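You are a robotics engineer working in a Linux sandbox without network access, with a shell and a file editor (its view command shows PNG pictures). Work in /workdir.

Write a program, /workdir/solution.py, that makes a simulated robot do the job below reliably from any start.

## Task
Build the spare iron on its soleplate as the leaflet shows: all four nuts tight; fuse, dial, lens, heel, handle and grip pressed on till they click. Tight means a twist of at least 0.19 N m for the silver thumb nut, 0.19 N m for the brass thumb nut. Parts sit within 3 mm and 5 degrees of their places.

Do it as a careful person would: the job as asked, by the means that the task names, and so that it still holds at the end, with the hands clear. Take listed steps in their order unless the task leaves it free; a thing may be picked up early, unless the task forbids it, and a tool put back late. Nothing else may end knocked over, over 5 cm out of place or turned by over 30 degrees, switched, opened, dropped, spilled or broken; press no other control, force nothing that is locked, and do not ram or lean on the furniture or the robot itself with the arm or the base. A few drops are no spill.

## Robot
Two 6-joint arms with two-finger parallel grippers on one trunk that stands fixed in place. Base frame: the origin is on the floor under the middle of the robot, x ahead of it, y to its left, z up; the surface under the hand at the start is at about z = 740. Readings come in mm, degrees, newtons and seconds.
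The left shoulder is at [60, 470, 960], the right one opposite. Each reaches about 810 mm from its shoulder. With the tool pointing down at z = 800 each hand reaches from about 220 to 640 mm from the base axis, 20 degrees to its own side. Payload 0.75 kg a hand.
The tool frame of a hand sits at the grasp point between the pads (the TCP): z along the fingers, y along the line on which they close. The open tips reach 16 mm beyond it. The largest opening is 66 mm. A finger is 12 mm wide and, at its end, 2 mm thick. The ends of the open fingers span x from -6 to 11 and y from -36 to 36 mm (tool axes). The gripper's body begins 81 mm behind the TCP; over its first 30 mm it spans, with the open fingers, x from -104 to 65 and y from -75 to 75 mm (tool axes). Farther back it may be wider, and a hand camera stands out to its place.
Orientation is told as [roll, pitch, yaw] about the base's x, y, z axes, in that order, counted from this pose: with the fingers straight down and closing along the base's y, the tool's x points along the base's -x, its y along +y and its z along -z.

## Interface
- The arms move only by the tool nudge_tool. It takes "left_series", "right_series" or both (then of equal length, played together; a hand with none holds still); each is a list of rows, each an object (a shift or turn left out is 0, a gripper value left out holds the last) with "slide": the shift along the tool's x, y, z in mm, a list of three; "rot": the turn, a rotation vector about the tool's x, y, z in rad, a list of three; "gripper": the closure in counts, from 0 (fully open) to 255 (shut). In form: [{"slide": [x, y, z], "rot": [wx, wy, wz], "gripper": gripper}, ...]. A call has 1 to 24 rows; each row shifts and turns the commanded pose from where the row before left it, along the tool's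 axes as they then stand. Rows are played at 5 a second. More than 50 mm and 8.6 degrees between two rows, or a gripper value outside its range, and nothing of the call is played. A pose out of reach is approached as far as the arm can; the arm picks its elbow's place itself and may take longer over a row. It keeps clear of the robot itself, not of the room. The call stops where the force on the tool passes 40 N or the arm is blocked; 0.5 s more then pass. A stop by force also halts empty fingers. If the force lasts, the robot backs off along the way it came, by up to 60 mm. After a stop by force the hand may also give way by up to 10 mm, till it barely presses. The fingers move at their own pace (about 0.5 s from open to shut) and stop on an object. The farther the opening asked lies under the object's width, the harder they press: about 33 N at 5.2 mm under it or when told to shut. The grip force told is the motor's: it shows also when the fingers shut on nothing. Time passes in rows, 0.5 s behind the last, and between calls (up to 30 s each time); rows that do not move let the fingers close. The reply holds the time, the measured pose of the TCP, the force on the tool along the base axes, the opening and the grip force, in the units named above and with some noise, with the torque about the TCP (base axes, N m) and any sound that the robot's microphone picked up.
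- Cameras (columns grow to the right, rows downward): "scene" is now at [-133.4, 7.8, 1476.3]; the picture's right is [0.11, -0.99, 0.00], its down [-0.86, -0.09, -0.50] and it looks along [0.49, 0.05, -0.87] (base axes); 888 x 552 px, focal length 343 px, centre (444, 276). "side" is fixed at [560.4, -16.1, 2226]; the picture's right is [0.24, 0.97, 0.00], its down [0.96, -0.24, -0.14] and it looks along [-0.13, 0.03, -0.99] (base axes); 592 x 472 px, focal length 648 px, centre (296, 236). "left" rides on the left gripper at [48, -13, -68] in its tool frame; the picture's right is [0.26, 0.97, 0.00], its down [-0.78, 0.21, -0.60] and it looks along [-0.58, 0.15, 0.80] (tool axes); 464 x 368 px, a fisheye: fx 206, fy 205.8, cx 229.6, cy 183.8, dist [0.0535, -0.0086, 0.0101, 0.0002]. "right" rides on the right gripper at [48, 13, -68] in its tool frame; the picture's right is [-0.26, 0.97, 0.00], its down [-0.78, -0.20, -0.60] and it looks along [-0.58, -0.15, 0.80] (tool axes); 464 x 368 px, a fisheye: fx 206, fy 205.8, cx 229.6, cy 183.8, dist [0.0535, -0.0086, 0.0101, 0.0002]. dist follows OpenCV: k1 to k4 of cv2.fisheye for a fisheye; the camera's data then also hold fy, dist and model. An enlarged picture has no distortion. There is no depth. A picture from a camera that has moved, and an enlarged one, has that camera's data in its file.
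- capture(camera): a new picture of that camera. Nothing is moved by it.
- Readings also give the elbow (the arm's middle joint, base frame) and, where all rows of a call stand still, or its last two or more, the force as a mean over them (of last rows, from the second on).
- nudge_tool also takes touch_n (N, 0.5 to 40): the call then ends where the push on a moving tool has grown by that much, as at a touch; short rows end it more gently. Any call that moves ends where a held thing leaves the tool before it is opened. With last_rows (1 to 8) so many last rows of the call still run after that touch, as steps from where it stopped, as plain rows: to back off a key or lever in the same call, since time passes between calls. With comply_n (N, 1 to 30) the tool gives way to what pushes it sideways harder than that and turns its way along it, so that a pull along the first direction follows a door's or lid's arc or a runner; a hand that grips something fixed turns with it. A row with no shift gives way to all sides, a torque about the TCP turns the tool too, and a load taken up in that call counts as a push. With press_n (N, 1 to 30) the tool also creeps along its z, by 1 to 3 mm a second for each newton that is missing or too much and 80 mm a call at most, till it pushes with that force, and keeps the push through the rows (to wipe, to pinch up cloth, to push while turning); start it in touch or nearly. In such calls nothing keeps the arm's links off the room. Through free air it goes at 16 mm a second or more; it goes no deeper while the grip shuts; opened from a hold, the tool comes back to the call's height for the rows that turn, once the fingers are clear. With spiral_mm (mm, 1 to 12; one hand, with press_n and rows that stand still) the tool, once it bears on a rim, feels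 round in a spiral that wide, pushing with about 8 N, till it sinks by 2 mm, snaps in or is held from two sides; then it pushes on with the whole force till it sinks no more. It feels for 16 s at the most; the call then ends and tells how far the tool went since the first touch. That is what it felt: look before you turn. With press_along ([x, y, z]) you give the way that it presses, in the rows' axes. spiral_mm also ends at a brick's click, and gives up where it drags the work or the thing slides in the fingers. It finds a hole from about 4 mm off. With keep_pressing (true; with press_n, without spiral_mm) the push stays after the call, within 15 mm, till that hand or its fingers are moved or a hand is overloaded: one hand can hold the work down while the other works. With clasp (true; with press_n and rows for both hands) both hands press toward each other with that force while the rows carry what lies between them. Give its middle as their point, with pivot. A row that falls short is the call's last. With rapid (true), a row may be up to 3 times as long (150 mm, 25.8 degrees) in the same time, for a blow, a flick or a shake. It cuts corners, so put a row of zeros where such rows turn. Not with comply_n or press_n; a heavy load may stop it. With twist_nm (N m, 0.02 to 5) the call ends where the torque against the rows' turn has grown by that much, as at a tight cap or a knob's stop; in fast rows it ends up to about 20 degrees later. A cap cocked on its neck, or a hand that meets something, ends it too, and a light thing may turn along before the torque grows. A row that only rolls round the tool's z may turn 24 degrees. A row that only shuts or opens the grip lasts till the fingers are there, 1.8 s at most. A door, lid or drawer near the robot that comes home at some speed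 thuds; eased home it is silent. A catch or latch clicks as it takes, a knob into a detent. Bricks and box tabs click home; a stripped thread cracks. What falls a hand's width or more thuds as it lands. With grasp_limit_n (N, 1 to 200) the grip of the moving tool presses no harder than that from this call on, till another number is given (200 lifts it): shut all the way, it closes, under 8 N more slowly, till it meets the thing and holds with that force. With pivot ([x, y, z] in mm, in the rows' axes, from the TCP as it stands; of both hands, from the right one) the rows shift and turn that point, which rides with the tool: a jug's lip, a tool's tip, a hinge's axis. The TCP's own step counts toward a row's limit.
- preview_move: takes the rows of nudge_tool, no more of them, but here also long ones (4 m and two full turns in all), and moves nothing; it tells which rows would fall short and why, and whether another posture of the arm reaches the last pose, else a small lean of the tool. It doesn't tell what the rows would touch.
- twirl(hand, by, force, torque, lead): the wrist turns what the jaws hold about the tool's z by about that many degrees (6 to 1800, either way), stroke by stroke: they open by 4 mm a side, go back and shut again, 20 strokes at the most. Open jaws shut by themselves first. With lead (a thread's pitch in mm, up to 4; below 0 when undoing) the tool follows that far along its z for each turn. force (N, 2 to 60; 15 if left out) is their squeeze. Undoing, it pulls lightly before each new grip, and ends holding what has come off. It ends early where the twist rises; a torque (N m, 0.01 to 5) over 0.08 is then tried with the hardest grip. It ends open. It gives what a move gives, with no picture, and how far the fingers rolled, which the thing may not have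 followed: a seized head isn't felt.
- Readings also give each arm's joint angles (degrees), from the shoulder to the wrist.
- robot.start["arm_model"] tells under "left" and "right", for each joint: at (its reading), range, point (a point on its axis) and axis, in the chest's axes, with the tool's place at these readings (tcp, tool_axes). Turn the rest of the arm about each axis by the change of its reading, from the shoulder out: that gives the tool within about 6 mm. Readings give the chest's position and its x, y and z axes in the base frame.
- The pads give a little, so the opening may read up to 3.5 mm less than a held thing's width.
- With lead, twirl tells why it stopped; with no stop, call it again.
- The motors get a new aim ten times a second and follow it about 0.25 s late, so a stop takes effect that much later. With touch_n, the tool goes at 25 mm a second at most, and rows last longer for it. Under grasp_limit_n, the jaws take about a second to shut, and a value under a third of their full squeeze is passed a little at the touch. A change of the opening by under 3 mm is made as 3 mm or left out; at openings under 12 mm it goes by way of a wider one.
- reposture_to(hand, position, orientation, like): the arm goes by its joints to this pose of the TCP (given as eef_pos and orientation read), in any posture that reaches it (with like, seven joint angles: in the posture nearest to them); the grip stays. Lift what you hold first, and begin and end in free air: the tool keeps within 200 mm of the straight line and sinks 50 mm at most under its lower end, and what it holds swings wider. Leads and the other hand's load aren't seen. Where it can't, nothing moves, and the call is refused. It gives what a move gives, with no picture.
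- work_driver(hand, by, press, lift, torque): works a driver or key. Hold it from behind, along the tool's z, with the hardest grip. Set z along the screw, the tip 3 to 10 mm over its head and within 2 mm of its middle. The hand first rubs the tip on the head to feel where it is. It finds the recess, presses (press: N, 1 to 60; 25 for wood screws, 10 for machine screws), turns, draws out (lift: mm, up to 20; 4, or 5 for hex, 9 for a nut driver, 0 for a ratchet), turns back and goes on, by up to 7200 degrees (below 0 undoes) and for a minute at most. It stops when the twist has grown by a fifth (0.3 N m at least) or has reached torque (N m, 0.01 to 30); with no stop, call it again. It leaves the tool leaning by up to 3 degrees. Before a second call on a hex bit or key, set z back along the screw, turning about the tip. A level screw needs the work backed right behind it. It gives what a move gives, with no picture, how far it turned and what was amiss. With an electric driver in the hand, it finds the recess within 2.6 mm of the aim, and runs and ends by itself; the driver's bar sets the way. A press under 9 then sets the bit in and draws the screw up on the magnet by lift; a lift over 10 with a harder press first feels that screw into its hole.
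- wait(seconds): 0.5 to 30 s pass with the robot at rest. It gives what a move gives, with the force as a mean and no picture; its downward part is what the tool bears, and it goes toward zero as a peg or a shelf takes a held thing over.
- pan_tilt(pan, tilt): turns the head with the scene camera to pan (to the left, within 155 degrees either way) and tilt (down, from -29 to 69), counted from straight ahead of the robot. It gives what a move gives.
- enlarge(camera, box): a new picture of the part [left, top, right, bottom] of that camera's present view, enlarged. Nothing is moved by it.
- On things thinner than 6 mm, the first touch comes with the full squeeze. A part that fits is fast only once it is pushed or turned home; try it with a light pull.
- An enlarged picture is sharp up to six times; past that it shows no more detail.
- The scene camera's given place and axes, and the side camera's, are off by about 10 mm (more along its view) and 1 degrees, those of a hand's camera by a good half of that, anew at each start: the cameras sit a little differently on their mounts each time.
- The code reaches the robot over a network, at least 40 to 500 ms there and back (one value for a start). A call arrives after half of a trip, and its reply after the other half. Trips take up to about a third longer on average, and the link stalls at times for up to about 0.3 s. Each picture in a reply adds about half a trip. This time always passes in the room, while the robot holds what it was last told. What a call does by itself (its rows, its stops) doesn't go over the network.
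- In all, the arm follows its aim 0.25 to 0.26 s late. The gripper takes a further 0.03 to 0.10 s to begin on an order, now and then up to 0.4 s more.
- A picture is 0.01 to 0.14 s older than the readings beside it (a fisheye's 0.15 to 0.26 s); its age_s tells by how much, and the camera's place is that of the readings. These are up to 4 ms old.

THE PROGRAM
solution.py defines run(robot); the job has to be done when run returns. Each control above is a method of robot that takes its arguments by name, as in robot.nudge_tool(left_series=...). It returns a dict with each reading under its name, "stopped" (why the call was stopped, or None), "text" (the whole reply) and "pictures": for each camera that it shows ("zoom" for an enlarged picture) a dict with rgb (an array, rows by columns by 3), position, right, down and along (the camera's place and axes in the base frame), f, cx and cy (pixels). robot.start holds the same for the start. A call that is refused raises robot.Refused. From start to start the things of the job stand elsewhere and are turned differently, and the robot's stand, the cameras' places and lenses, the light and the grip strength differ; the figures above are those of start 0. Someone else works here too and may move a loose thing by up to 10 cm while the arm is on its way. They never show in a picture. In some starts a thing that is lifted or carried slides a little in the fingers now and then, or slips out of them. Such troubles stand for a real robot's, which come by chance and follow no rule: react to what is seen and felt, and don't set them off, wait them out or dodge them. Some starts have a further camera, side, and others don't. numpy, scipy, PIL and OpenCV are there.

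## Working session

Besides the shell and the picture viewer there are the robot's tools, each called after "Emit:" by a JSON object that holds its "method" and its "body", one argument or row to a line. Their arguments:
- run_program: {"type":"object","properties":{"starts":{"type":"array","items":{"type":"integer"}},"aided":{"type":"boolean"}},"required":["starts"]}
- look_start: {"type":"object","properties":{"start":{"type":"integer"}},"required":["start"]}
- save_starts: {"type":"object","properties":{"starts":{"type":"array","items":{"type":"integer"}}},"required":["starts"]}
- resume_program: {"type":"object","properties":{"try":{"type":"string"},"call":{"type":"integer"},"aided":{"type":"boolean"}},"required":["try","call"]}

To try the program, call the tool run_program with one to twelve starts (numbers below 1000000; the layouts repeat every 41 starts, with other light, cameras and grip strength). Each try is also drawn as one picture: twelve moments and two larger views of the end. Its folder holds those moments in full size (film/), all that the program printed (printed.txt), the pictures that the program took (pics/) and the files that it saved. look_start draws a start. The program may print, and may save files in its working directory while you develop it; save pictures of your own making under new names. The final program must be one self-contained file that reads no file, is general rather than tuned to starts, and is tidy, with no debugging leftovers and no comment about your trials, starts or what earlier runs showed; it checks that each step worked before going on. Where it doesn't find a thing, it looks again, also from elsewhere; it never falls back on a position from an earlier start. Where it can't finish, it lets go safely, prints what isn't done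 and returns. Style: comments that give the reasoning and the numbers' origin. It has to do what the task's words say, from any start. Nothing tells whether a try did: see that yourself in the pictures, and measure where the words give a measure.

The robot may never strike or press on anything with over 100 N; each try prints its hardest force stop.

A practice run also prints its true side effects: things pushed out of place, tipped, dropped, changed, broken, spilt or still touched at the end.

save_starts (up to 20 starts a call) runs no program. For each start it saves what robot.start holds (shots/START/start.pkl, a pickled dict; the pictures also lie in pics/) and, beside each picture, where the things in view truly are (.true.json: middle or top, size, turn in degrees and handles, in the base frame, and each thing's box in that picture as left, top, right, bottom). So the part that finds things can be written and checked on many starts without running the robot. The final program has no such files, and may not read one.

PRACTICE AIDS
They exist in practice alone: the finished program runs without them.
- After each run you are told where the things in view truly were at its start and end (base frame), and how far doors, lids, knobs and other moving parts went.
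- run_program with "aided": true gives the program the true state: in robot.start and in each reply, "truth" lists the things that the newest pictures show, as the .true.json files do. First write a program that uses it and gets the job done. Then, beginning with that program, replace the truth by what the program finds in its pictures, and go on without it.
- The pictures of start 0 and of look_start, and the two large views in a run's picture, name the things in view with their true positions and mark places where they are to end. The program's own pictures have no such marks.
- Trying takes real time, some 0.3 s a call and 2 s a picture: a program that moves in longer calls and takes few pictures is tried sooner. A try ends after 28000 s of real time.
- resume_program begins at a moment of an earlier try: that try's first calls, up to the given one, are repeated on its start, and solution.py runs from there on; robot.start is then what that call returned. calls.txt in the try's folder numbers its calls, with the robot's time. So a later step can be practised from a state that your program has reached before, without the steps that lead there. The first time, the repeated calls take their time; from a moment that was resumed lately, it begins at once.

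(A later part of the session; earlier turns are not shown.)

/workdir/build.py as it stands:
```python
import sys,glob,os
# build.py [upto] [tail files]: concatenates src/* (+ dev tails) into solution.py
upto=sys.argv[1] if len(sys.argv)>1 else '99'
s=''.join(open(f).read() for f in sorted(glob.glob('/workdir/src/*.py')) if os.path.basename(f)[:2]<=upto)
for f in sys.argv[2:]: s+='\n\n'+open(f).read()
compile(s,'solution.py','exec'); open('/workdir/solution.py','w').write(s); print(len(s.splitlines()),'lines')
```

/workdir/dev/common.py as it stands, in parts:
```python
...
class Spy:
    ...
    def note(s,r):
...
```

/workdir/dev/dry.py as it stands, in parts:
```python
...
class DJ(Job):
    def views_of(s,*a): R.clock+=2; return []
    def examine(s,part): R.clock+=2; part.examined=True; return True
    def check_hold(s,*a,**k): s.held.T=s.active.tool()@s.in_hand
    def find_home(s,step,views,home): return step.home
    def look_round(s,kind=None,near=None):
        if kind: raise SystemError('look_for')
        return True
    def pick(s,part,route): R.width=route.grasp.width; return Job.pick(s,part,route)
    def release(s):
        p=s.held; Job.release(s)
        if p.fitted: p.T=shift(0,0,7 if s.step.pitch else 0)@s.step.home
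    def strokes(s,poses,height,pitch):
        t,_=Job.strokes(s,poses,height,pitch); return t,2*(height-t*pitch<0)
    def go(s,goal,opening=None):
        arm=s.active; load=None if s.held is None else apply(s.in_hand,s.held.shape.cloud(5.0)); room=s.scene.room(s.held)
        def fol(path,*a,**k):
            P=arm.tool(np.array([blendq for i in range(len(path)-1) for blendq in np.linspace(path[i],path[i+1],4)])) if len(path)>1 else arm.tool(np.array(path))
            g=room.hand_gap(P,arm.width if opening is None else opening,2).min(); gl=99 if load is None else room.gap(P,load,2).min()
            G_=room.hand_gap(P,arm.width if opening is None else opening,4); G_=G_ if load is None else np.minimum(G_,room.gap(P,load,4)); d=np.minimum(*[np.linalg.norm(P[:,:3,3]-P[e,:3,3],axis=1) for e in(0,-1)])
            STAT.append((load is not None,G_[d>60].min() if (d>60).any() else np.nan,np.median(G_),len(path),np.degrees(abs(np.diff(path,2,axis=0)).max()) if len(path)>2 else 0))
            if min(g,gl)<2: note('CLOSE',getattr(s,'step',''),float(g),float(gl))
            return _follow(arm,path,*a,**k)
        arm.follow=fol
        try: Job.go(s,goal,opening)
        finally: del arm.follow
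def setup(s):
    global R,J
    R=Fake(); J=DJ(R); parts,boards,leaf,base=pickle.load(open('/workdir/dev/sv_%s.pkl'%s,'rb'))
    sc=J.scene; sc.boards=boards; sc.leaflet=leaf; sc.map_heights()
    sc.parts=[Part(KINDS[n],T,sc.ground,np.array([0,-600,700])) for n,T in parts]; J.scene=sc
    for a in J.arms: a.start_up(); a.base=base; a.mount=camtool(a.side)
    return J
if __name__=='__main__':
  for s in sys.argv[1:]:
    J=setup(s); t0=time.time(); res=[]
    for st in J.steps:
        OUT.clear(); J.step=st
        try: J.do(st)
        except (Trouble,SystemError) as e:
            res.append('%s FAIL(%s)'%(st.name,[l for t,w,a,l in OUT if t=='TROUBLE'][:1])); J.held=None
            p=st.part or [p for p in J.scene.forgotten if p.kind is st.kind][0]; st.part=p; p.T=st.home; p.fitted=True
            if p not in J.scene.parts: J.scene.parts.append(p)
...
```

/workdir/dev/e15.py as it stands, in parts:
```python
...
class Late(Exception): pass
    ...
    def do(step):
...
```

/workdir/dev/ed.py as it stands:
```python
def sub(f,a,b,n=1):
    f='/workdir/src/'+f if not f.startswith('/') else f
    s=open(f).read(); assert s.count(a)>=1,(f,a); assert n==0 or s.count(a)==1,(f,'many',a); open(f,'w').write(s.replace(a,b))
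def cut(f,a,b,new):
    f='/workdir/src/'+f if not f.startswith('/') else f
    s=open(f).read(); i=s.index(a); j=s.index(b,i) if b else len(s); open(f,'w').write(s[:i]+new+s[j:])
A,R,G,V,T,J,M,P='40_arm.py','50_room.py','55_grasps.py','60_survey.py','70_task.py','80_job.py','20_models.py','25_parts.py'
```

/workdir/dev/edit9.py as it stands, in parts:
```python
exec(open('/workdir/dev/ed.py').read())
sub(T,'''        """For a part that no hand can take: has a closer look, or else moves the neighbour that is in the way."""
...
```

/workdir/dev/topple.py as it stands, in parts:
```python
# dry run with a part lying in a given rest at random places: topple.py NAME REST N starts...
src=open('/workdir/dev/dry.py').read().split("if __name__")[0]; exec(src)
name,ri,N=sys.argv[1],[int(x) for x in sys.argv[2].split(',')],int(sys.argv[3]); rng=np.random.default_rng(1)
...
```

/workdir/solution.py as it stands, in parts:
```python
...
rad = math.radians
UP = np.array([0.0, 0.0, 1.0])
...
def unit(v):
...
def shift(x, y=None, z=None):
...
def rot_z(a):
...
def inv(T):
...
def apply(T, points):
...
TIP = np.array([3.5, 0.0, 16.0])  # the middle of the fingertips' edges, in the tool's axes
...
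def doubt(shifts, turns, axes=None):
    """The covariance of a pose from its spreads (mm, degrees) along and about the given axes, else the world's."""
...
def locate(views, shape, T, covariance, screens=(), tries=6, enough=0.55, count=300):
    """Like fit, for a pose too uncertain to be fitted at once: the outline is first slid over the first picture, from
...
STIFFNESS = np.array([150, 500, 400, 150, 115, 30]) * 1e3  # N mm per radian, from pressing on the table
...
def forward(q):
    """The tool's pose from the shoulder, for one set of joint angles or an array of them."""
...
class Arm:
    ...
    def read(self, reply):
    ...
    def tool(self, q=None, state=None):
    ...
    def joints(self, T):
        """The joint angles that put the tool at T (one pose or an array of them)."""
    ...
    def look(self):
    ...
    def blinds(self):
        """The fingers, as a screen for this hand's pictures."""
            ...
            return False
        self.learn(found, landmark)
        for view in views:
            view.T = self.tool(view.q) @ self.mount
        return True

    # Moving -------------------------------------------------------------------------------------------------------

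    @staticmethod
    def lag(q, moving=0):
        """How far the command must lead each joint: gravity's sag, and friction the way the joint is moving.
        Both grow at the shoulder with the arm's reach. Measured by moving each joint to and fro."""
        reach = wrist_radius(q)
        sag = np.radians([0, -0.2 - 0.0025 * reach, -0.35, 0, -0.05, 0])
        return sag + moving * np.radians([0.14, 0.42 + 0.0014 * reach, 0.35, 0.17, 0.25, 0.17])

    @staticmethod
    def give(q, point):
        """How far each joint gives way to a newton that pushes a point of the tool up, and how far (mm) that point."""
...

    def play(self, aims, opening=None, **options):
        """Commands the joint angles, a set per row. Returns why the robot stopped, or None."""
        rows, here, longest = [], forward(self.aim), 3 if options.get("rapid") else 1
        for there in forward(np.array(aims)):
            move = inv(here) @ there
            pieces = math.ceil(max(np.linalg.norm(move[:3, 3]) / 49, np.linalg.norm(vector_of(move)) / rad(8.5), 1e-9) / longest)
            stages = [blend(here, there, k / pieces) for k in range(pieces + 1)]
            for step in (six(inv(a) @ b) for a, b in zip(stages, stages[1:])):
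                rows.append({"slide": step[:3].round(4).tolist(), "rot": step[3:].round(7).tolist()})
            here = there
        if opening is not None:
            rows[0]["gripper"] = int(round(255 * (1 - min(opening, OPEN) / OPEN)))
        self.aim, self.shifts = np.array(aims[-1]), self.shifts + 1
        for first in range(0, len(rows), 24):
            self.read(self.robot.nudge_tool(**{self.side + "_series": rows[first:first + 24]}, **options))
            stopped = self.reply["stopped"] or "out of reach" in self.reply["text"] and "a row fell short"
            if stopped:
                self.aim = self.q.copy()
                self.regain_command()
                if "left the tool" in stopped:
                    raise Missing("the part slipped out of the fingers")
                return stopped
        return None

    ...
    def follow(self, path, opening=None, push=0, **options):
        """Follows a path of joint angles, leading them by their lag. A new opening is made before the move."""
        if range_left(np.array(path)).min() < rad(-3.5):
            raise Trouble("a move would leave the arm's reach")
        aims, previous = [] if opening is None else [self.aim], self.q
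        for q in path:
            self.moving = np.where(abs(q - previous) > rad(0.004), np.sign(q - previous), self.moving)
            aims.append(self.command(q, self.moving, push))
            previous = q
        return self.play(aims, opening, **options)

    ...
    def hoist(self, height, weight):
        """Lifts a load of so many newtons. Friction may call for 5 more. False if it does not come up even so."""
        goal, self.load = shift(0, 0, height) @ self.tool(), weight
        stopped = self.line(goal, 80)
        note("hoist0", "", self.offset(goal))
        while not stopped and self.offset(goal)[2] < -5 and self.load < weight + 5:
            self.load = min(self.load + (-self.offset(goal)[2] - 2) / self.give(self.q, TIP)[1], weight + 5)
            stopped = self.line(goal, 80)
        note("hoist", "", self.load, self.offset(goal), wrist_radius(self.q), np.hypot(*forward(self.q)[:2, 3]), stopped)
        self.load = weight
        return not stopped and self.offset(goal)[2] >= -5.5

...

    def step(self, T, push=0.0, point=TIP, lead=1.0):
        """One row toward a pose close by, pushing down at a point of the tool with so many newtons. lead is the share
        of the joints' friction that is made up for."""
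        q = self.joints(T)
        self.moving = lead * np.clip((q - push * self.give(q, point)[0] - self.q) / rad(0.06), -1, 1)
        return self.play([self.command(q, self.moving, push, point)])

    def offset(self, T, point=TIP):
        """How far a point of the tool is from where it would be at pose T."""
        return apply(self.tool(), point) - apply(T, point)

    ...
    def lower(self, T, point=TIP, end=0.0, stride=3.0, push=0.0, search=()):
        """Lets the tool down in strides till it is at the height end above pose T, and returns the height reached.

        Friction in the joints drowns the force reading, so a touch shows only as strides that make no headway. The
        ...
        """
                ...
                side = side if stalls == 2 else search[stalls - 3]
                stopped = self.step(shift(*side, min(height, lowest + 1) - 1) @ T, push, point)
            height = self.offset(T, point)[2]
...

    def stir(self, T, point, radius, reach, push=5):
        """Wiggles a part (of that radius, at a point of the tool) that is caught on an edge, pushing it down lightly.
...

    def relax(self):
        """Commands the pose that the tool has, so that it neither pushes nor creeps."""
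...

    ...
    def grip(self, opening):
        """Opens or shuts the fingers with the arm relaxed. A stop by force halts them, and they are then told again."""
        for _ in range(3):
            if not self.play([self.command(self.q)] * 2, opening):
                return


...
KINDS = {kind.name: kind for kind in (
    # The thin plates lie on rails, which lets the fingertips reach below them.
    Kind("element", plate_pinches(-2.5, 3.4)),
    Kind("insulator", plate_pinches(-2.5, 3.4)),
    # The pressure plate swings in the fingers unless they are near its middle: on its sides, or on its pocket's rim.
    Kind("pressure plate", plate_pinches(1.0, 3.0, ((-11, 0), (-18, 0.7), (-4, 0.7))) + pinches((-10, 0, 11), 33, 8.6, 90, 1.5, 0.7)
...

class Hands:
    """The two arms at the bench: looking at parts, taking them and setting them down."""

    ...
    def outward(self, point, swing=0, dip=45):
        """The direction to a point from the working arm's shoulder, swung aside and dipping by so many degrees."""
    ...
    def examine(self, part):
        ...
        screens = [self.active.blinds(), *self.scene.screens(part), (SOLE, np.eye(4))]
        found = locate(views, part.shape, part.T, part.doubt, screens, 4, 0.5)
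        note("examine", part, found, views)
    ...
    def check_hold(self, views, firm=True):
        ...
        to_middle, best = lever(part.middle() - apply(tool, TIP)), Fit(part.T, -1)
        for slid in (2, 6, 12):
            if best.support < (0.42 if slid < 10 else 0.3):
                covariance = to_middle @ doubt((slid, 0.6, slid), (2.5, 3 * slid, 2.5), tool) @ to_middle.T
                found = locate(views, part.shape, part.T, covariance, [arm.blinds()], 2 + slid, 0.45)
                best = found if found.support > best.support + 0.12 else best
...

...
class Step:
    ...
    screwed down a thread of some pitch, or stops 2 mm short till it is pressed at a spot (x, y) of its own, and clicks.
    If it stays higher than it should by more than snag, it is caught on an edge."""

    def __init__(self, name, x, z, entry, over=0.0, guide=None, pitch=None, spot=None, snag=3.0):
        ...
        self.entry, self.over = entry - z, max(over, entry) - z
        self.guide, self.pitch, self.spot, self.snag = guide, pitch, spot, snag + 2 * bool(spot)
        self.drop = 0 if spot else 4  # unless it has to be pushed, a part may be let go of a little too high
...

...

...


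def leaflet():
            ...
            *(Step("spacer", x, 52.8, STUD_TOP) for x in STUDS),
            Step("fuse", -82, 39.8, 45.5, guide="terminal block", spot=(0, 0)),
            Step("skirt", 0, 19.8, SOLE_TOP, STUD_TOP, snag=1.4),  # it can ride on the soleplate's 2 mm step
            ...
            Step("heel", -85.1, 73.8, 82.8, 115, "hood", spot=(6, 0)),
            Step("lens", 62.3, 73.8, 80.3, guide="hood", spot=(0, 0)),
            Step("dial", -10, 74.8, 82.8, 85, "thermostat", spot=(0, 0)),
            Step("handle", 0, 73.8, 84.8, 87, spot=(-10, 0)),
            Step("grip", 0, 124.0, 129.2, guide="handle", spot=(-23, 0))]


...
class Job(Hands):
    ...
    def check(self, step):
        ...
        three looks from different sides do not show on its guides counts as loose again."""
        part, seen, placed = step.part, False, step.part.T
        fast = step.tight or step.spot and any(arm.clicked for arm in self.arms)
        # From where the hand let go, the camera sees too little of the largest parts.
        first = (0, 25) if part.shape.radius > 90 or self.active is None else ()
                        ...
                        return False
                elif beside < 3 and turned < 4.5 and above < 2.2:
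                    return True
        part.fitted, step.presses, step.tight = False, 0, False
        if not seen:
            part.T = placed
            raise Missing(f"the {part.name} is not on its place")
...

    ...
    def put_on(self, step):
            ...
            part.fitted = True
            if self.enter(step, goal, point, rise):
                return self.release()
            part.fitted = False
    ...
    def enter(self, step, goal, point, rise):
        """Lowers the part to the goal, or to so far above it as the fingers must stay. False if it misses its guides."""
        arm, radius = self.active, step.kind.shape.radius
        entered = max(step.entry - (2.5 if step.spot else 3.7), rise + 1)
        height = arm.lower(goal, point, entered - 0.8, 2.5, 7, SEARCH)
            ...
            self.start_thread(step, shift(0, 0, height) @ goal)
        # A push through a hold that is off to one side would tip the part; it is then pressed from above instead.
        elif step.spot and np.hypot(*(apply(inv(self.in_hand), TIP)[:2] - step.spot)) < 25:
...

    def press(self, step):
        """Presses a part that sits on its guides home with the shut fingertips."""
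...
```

```bash
cd /workdir; cat > /tmp/e.py <<'EOF'
exec(open('/workdir/dev/ed.py').read())
cut(A,'    @staticmethod\n    def give(','    def play(','''    def give(self, q, force, point=TIP):
        """How far each joint gives way when a point of the tool exerts a force, and how far (mm) that point does."""
        places = (forward(q + 1e-5 * np.eye(7, 6)) @ (*point, 1))[:, :3] @ self.base[:3, :3].T
        levers = (places[:6] - places[6]) / 1e-5
        angles = levers @ force / STIFFNESS
        return angles, angles @ levers

    def command(self, q, moving=0, force=0 * UP, point=TIP):
        """The angles to command for the joints to be at q, moving one way or the other, and for a force on the work."""
        return q + self.lag(q, moving) + self.give(q, force + self.load * UP, point)[0]

''')
sub(A,'aims.append(self.command(q, self.moving, push))','aims.append(self.command(q, self.moving, -push * UP))')
sub(A,'/ self.give(self.q, TIP)[1], weight + 5)','/ self.give(self.q, UP)[1][2], weight + 5)')
cut(A,'    def step(self, T, push','    def offset(','''    def step(self, T, force=0 * UP, point=TIP, lead=1.0):
        """One row toward a pose close by, exerting a force with a point of the tool. lead is the share of the joints'
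        friction that is made up for."""
        q = self.joints(T)
        self.moving = lead * np.clip((q + self.give(q, force, point)[0] - self.q) / rad(0.06), -1, 1)
        return self.play([self.command(q, self.moving, force, point)])

''')
sub(A,'min(height, lowest + 1) - 1) @ T, push, point)','min(height, lowest + 1) - 1) @ T, -push * UP, point)')
sub(A,'    def relax(self):','''    def grope(self, T, point):
        """Drags a part that has missed its hole round its aim, in a spiral of 1.5 mm a turn, till it drops in. Returns
        the aim, moved toward where it did so: half the way only, since the motors run ahead of the part."""
        top, along = self.offset(T, point)[2], np.sqrt(np.linspace(0, 1, 37))
        spiral = np.array([3.6 * r * rot_z(15 * r)[:3, 0] for r in along])
        path = self.joints(np.array([shift(place + (top - 1) * UP) @ T for place in spiral]))
        aims = [self.command(q, np.clip(turned / rad(0.03), -1, 1), 1.5 * unit(way) - 4 * UP, point)
                for q, turned, way in zip(path[1:], np.diff(path, axis=0), np.diff(spiral, axis=0))]
        for first in range(0, len(aims), 4):
            if self.play(aims[first:first + 4]):
                break
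            off = self.offset(T, point)
            if off[2] < top - 1.8:
                return shift(*off[:2] / 2, 0) @ T
        return T

    def relax(self):''')

# job
sub(J,'''    If it stays higher than it should by more than snag, it is caught on an edge."""''','''    If it stays higher than it should by more than snag, it may be caught on an edge."""''')
sub(J,'''guide, pitch, spot, snag + 2 * bool(spot)''','''guide, pitch, spot, snag''')
sub(J,'''guide="terminal block", spot=(0, 0))''','''guide="terminal block", spot=(0, 0), snag=2.6)''')
sub(J,'''guide="hood", spot=(0, 0))''','''guide="hood", spot=(0, 0), snag=1.4)''')
sub(J,'''87, spot=(-10, 0))''','''87, spot=(-10, 0), snag=4)''')
sub(J,'''        for _ in range(3):
            views = self.views_of(np.vstack''','''        for attempt in range(3):
            views = self.views_of(np.vstack''')
sub(J,'''            if self.enter(step, goal, point, rise):
''','''            if self.click_in(step, goal, point, rise, attempt == 2) if step.spot else self.enter(step, goal, point, rise):
''')
sub(J,'''entered = max(step.entry - (2.5 if step.spot else 3.7), rise + 1)''','''entered = max(step.entry - 3.7, rise + 1)''')
cut(J,'''        # A push through a hold that is off''','''    def press(self''','''        return True

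    # Clicking -----------------------------------------------------------------------------------------------------

    def click_in(self, step, goal, point, rise, last):
        """Lowers a part onto its catches and pushes it home. False if it has to be lifted and aimed anew.

        Beside its hole it stands only 3 mm higher than in it, and the hand's height is known to 1.2 mm. So in doubt the
        hole is felt for, and then the click decides. At the last attempt a doubtful part is left for a look."""
        arm, radius = self.active, step.kind.shape.radius
        height = arm.lower(goal, point, rise - 0.5, 2.5) - rise
        note("entry", step, height, step.entry, arm.offset(goal, point), rise)
        for attempt in range(4 if radius > 40 else 2):
            if height > step.snag + (1.5 if attempt else 0):
                if attempt % 2 and radius > 40:  # two guides far apart may call for a twist
                    arm.stir(goal, point, radius, 2.2)
                else:
                    goal = arm.grope(goal, point)
                height = arm.lower(goal, point, rise - 0.5, 2.5) - rise
                note("groped", step, height, arm.offset(goal, point))
        note("seat", step, height, rise, arm.offset(goal, point))
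        if height > step.snag + 3:
            return False
        # A push through a hold that is off to one side would tip the part; it is then pressed from above instead.
        if np.hypot(*(apply(inv(self.in_hand), TIP)[:2] - step.spot)) > 25:
            return True
        self.push(goal, point, 44 if radius < 20 else 68)  # a small part that has missed would flip under more
        return arm.clicked or height < step.snag or last

    def push(self, goal, point, most=68):
        """Pushes a point of the tool down toward the goal, harder and harder, till something clicks."""
        arm = self.active
        # The task gives 6 to 24 N for such fits. The reading holds up to 8 N of friction, and shows about half of each
        # newton that is asked for. As the arm bends it pulls inward, which is made up for.
        way = 0.25 * self.outward(apply(goal, point), 0, 0) - UP
        for force in range(12, most + 1, 8):
            if arm.clicked:
                break
            height = arm.offset(goal, point)[2]
            stopped = arm.step(shift(0, 0, height - 1) @ goal, force * way, point, lead=0.5)
            note("push", "", force, arm.offset(goal, point), arm.force, stopped, arm.clicked)
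            if stopped or arm.force[2] > 32 or arm.offset(goal, point)[2] < -5:
                break

''')
# two looks for the largest parts
sub(J,'''        part, seen, placed = step.part, False, step.part.T
''','''        part, seen, placed = step.part, False, step.part.T
        looks = 2 if step.name == "skirt" else 1  # its thin walls can mislead one view by as much as it may ride high
''')
sub(J,'''                elif beside < 3 and turned < 4.5 and above < 2.2:
                    return True
''','''                elif beside < 3 and turned < 4.5 and above < 2.2:
                    looks -= 1
                    if not looks:
                        return True
''')
# deeper fits
sub(T,'''class Hands:
''','''def diligence(part, tries, enough):
    """How many times a fit of a part is begun anew, and what support ends that. A large part's long edges offer fair fits
    a few mm aside, so only a very good one will do. For a small part a long search would find chance fits instead."""
    return (10, 0.74) if part.shape.radius > 40 else (tries, enough)


class Hands:
''')
sub(T,'''found = locate(views, part.shape, part.T, part.doubt, screens, 4, 0.5)''','''found = locate(views, part.shape, part.T, part.doubt + doubt(1, 1), screens, *diligence(part, 4, 0.5))''')
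sub(T,'''        for slid in (2, 6, 12):''','''        for slid in (3.5 if part.shape.radius > 40 else 2, 6, 12):''')
sub(T,'''[arm.blinds()], 2 + slid, 0.45)''','''[arm.blinds()], *diligence(part, 2 + slid, 0.45))''')
EOF
python3 /tmp/e.py; cat > dev/plans.py <<'EOF'
LIMIT=4200
PLANS={}
EOF
python3 build.py 99 dev/common.py dev/note.py dev/plans.py dev/e15.py; export OMP_NUM_THREADS=1 OPENBLAS_NUM_THREADS=1; python3 -c "
import solution as s
for k in s.KINDS.values(): print(k.name, round(k.shape.radius,1), end='; ')"; cat dev/dry.py | head -70
```

```text
2937 lines
element 73.9; insulator 73.9; pressure plate 74.2; silver nut 13.6; terminal block 27.5; thermostat 28.9; spacer 11.7; fuse 15.4; skirt 112.5; hood 110.1; brass nut 13.6; heel 68.9; lens 9.6; dial 20.7; handle 80.9; grip 77.2; # kinematic dry run: perfect perception, no contacts
exec(open('/workdir/dev/dv.py').read())
import traceback
VERB=os.environ.get('V')
OUT=[]; STAT=[]
def note(tag,who,*a):
    if a and isinstance(a[0],Fit): return
    l='t%.0f %s %s %s'%(R.clock,tag,getattr(who,'name',who),' '.join(('%.1f'%x if isinstance(x,(float,np.floating)) else str(np.round(x)) if isinstance(x,np.ndarray) else str(x)) for x in a))
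    OUT.append((tag,who,a,l))
    if VERB: print(l)
class Fake:
    class Refused(Exception): pass
    def __init__(s):
        s.start=pickle.load(open('/workdir/shots/0/start.pkl','rb')); s.clock=0; s.r=dict(s.start); s.calls=0; s.low=1; s.width=0
    def reply(s,a,stopped=None):
        q=a.aim-Arm.lag(a.aim,a.moving)-a.give(a.aim,TIP)[0]*a.load; T=a.shoulder@forward(q)
        s.r[a.side+'_eef_pos']=T[:3,3]; s.r[a.side+'_orientation']=Rotation.from_matrix(T[:3,:3]@DOWN).as_euler('xyz',degrees=True)
        s.r['stopped']=stopped; s.r['text']='snap'; s.calls+=1; return dict(s.r)
    def nudge_tool(s,**k):
        side='left' if 'left_series' in k else 'right'; a=J.arms[side=='right']; rows=k[side+'_series']; s.clock+=len(rows)*.2+.8
        if 'gripper' in rows[0]:
            g=rows[0]['gripper']; s.r[side+'_width']=66*(1-g/255) if g<255 else s.width; s.r[side+'_finger_force']=25*(g==255); s.clock+=.5
        return s.reply(a)
    def reposture_to(s,hand,**k):
        s.clock+=1.5; return s.reply(J.arms[hand=='right'])
_pl=Arm.place_by_joints
def pl(self,aim,**k): self.aim=aim; _pl(self,aim,**k)
Arm.place_by_joints=pl
Arm.zoom=lambda s,*a:None
_follow=Arm.follow
class DJ(Job):
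    def views_of(s,*a): R.clock+=2; return []
    def examine(s,part): R.clock+=2; part.examined=True; return True
    def check_hold(s,*a,**k): s.held.T=s.active.tool()@s.in_hand
    def find_home(s,step,views,home): return step.home
    def look_round(s,kind=None,near=None):
        if kind: raise SystemError('look_for')
        return True
    def pick(s,part,route): R.width=route.grasp.width; return Job.pick(s,part,route)
    def release(s):
        p=s.held; Job.release(s)
        if p.fitted: p.T=shift(0,0,7 if s.step.pitch else 0)@s.step.home
    def strokes(s,poses,height,pitch):
        t,_=Job.strokes(s,poses,height,pitch); return t,2*(height-t*pitch<0)
    def go(s,goal,opening=None):
        arm=s.active; load=None if s.held is None else apply(s.in_hand,s.held.shape.cloud(5.0)); room=s.scene.room(s.held)
        def fol(path,*a,**k):
            P=arm.tool(np.array([blendq for i in range(len(path)-1) for blendq in np.linspace(path[i],path[i+1],4)])) if len(path)>1 else arm.tool(np.array(path))
            g=room.hand_gap(P,arm.width if opening is None else opening,2).min(); gl=99 if load is None else room.gap(P,load,2).min()
            G_=room.hand_gap(P,arm.width if opening is None else opening,4); G_=G_ if load is None else np.minimum(G_,room.gap(P,load,4)); d=np.minimum(*[np.linalg.norm(P[:,:3,3]-P[e,:3,3],axis=1) for e in(0,-1)])
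            STAT.append((load is not None,G_[d>60].min() if (d>60).any() else np.nan,np.median(G_),len(path),np.degrees(abs(np.diff(path,2,axis=0)).max()) if len(path)>2 else 0))
            if min(g,gl)<2: note('CLOSE',getattr(s,'step',''),float(g),float(gl))
            return _follow(arm,path,*a,**k)
        arm.follow=fol
        try: Job.go(s,goal,opening)
        finally: del arm.follow
def setup(s):
    global R,J
    R=Fake(); J=DJ(R); parts,boards,leaf,base=pickle.load(open('/workdir/dev/sv_%s.pkl'%s,'rb'))
    sc=J.scene; sc.boards=boards; sc.leaflet=leaf; sc.map_heights()
    sc.parts=[Part(KINDS[n],T,sc.ground,np.array([0,-600,700])) for n,T in parts]; J.scene=sc
    for a in J.arms: a.start_up(); a.base=base; a.mount=camtool(a.side)
    return J
if __name__=='__main__':
  for s in sys.argv[1:]:
    J=setup(s); t0=time.time(); res=[]
    for st in J.steps:
        OUT.clear(); J.step=st
        try: J.do(st)
        except (Trouble,SystemError) as e:
```

```bash
cd /workdir; cat > /tmp/e.py <<'EOF'
exec(open('/workdir/dev/ed.py').read())
sub(J,'''        self.push(goal, point, 44 if radius < 20 else 68)  # a small part that has missed would flip under more
''','''        self.push(goal, point, 36 if radius < 12 else 44 if radius < 20 else 68)  # more would flip a small part that has missed
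''')
sub('/workdir/dev/dry.py','a.give(a.aim,TIP)[0]*a.load','a.give(a.aim,UP)[0]*a.load')
EOF
python3 /tmp/e.py; python3 build.py 99 dev/common.py dev/note.py dev/plans.py dev/e15.py; export OMP_NUM_THREADS=1 OPENBLAS_NUM_THREADS=1; (time python3 dev/dry.py 37 2) 2>&1 | cut -c1-400 & python3 dev/dry.py 4 8 2>&1 | cut -c1-400; wait
```

```text
2937 lines
37 jig [530. -11.] 1885s 741 calls cpu 18: pressu x2 c6.6; silver l115/27; silver r125/34; termin x2; fuse c4.1; brass  l125/34; brass  r125/34; heel x2 c2.9
2 jig [530. -11.] 1850s 735 calls cpu 14: pressu x2 c6.8; silver l115/27; silver r125/34; termin x2; brass  l125/34; brass  r125/34; heel x2 c2.6
load 0 min gap [29.17 30.92 34.79 61.01] median gap [ 36.29  93.92 261.83] rows [18. 33.] jerk [2.56 3.6  7.66]
load 1 min gap [19.31 19.46 20.85 22.97] median gap [23.3  25.66 33.52] rows [17.  35.6] jerk [2.45 3.43 5.08]

real	0m33.222s
user	0m31.628s
sys	0m1.002s
4 jig [529. 140.] 1737s 719 calls cpu 20: pressu c3.0; silver l180/0; silver l180/0; skirt x2; hood x2; brass  x2 l180/0; brass  l175/10; heel x2; dial x2
8 jig [480. -61.] 1711s 673 calls cpu 12: pressu x2; silver l120/34; silver r180/0; brass  r135/27; brass  r180/0
load 0 min gap [30.75 33.56 35.55 83.17] median gap [ 39.93 142.86 266.94] rows [18.5 32.9] jerk [2.56 4.45 7.12]
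load 1 min gap [19.   19.01 21.19 22.97] median gap [23.01 24.63 36.55] rows [16.  28.9] jerk [2.59 4.55 6.4 ]
```

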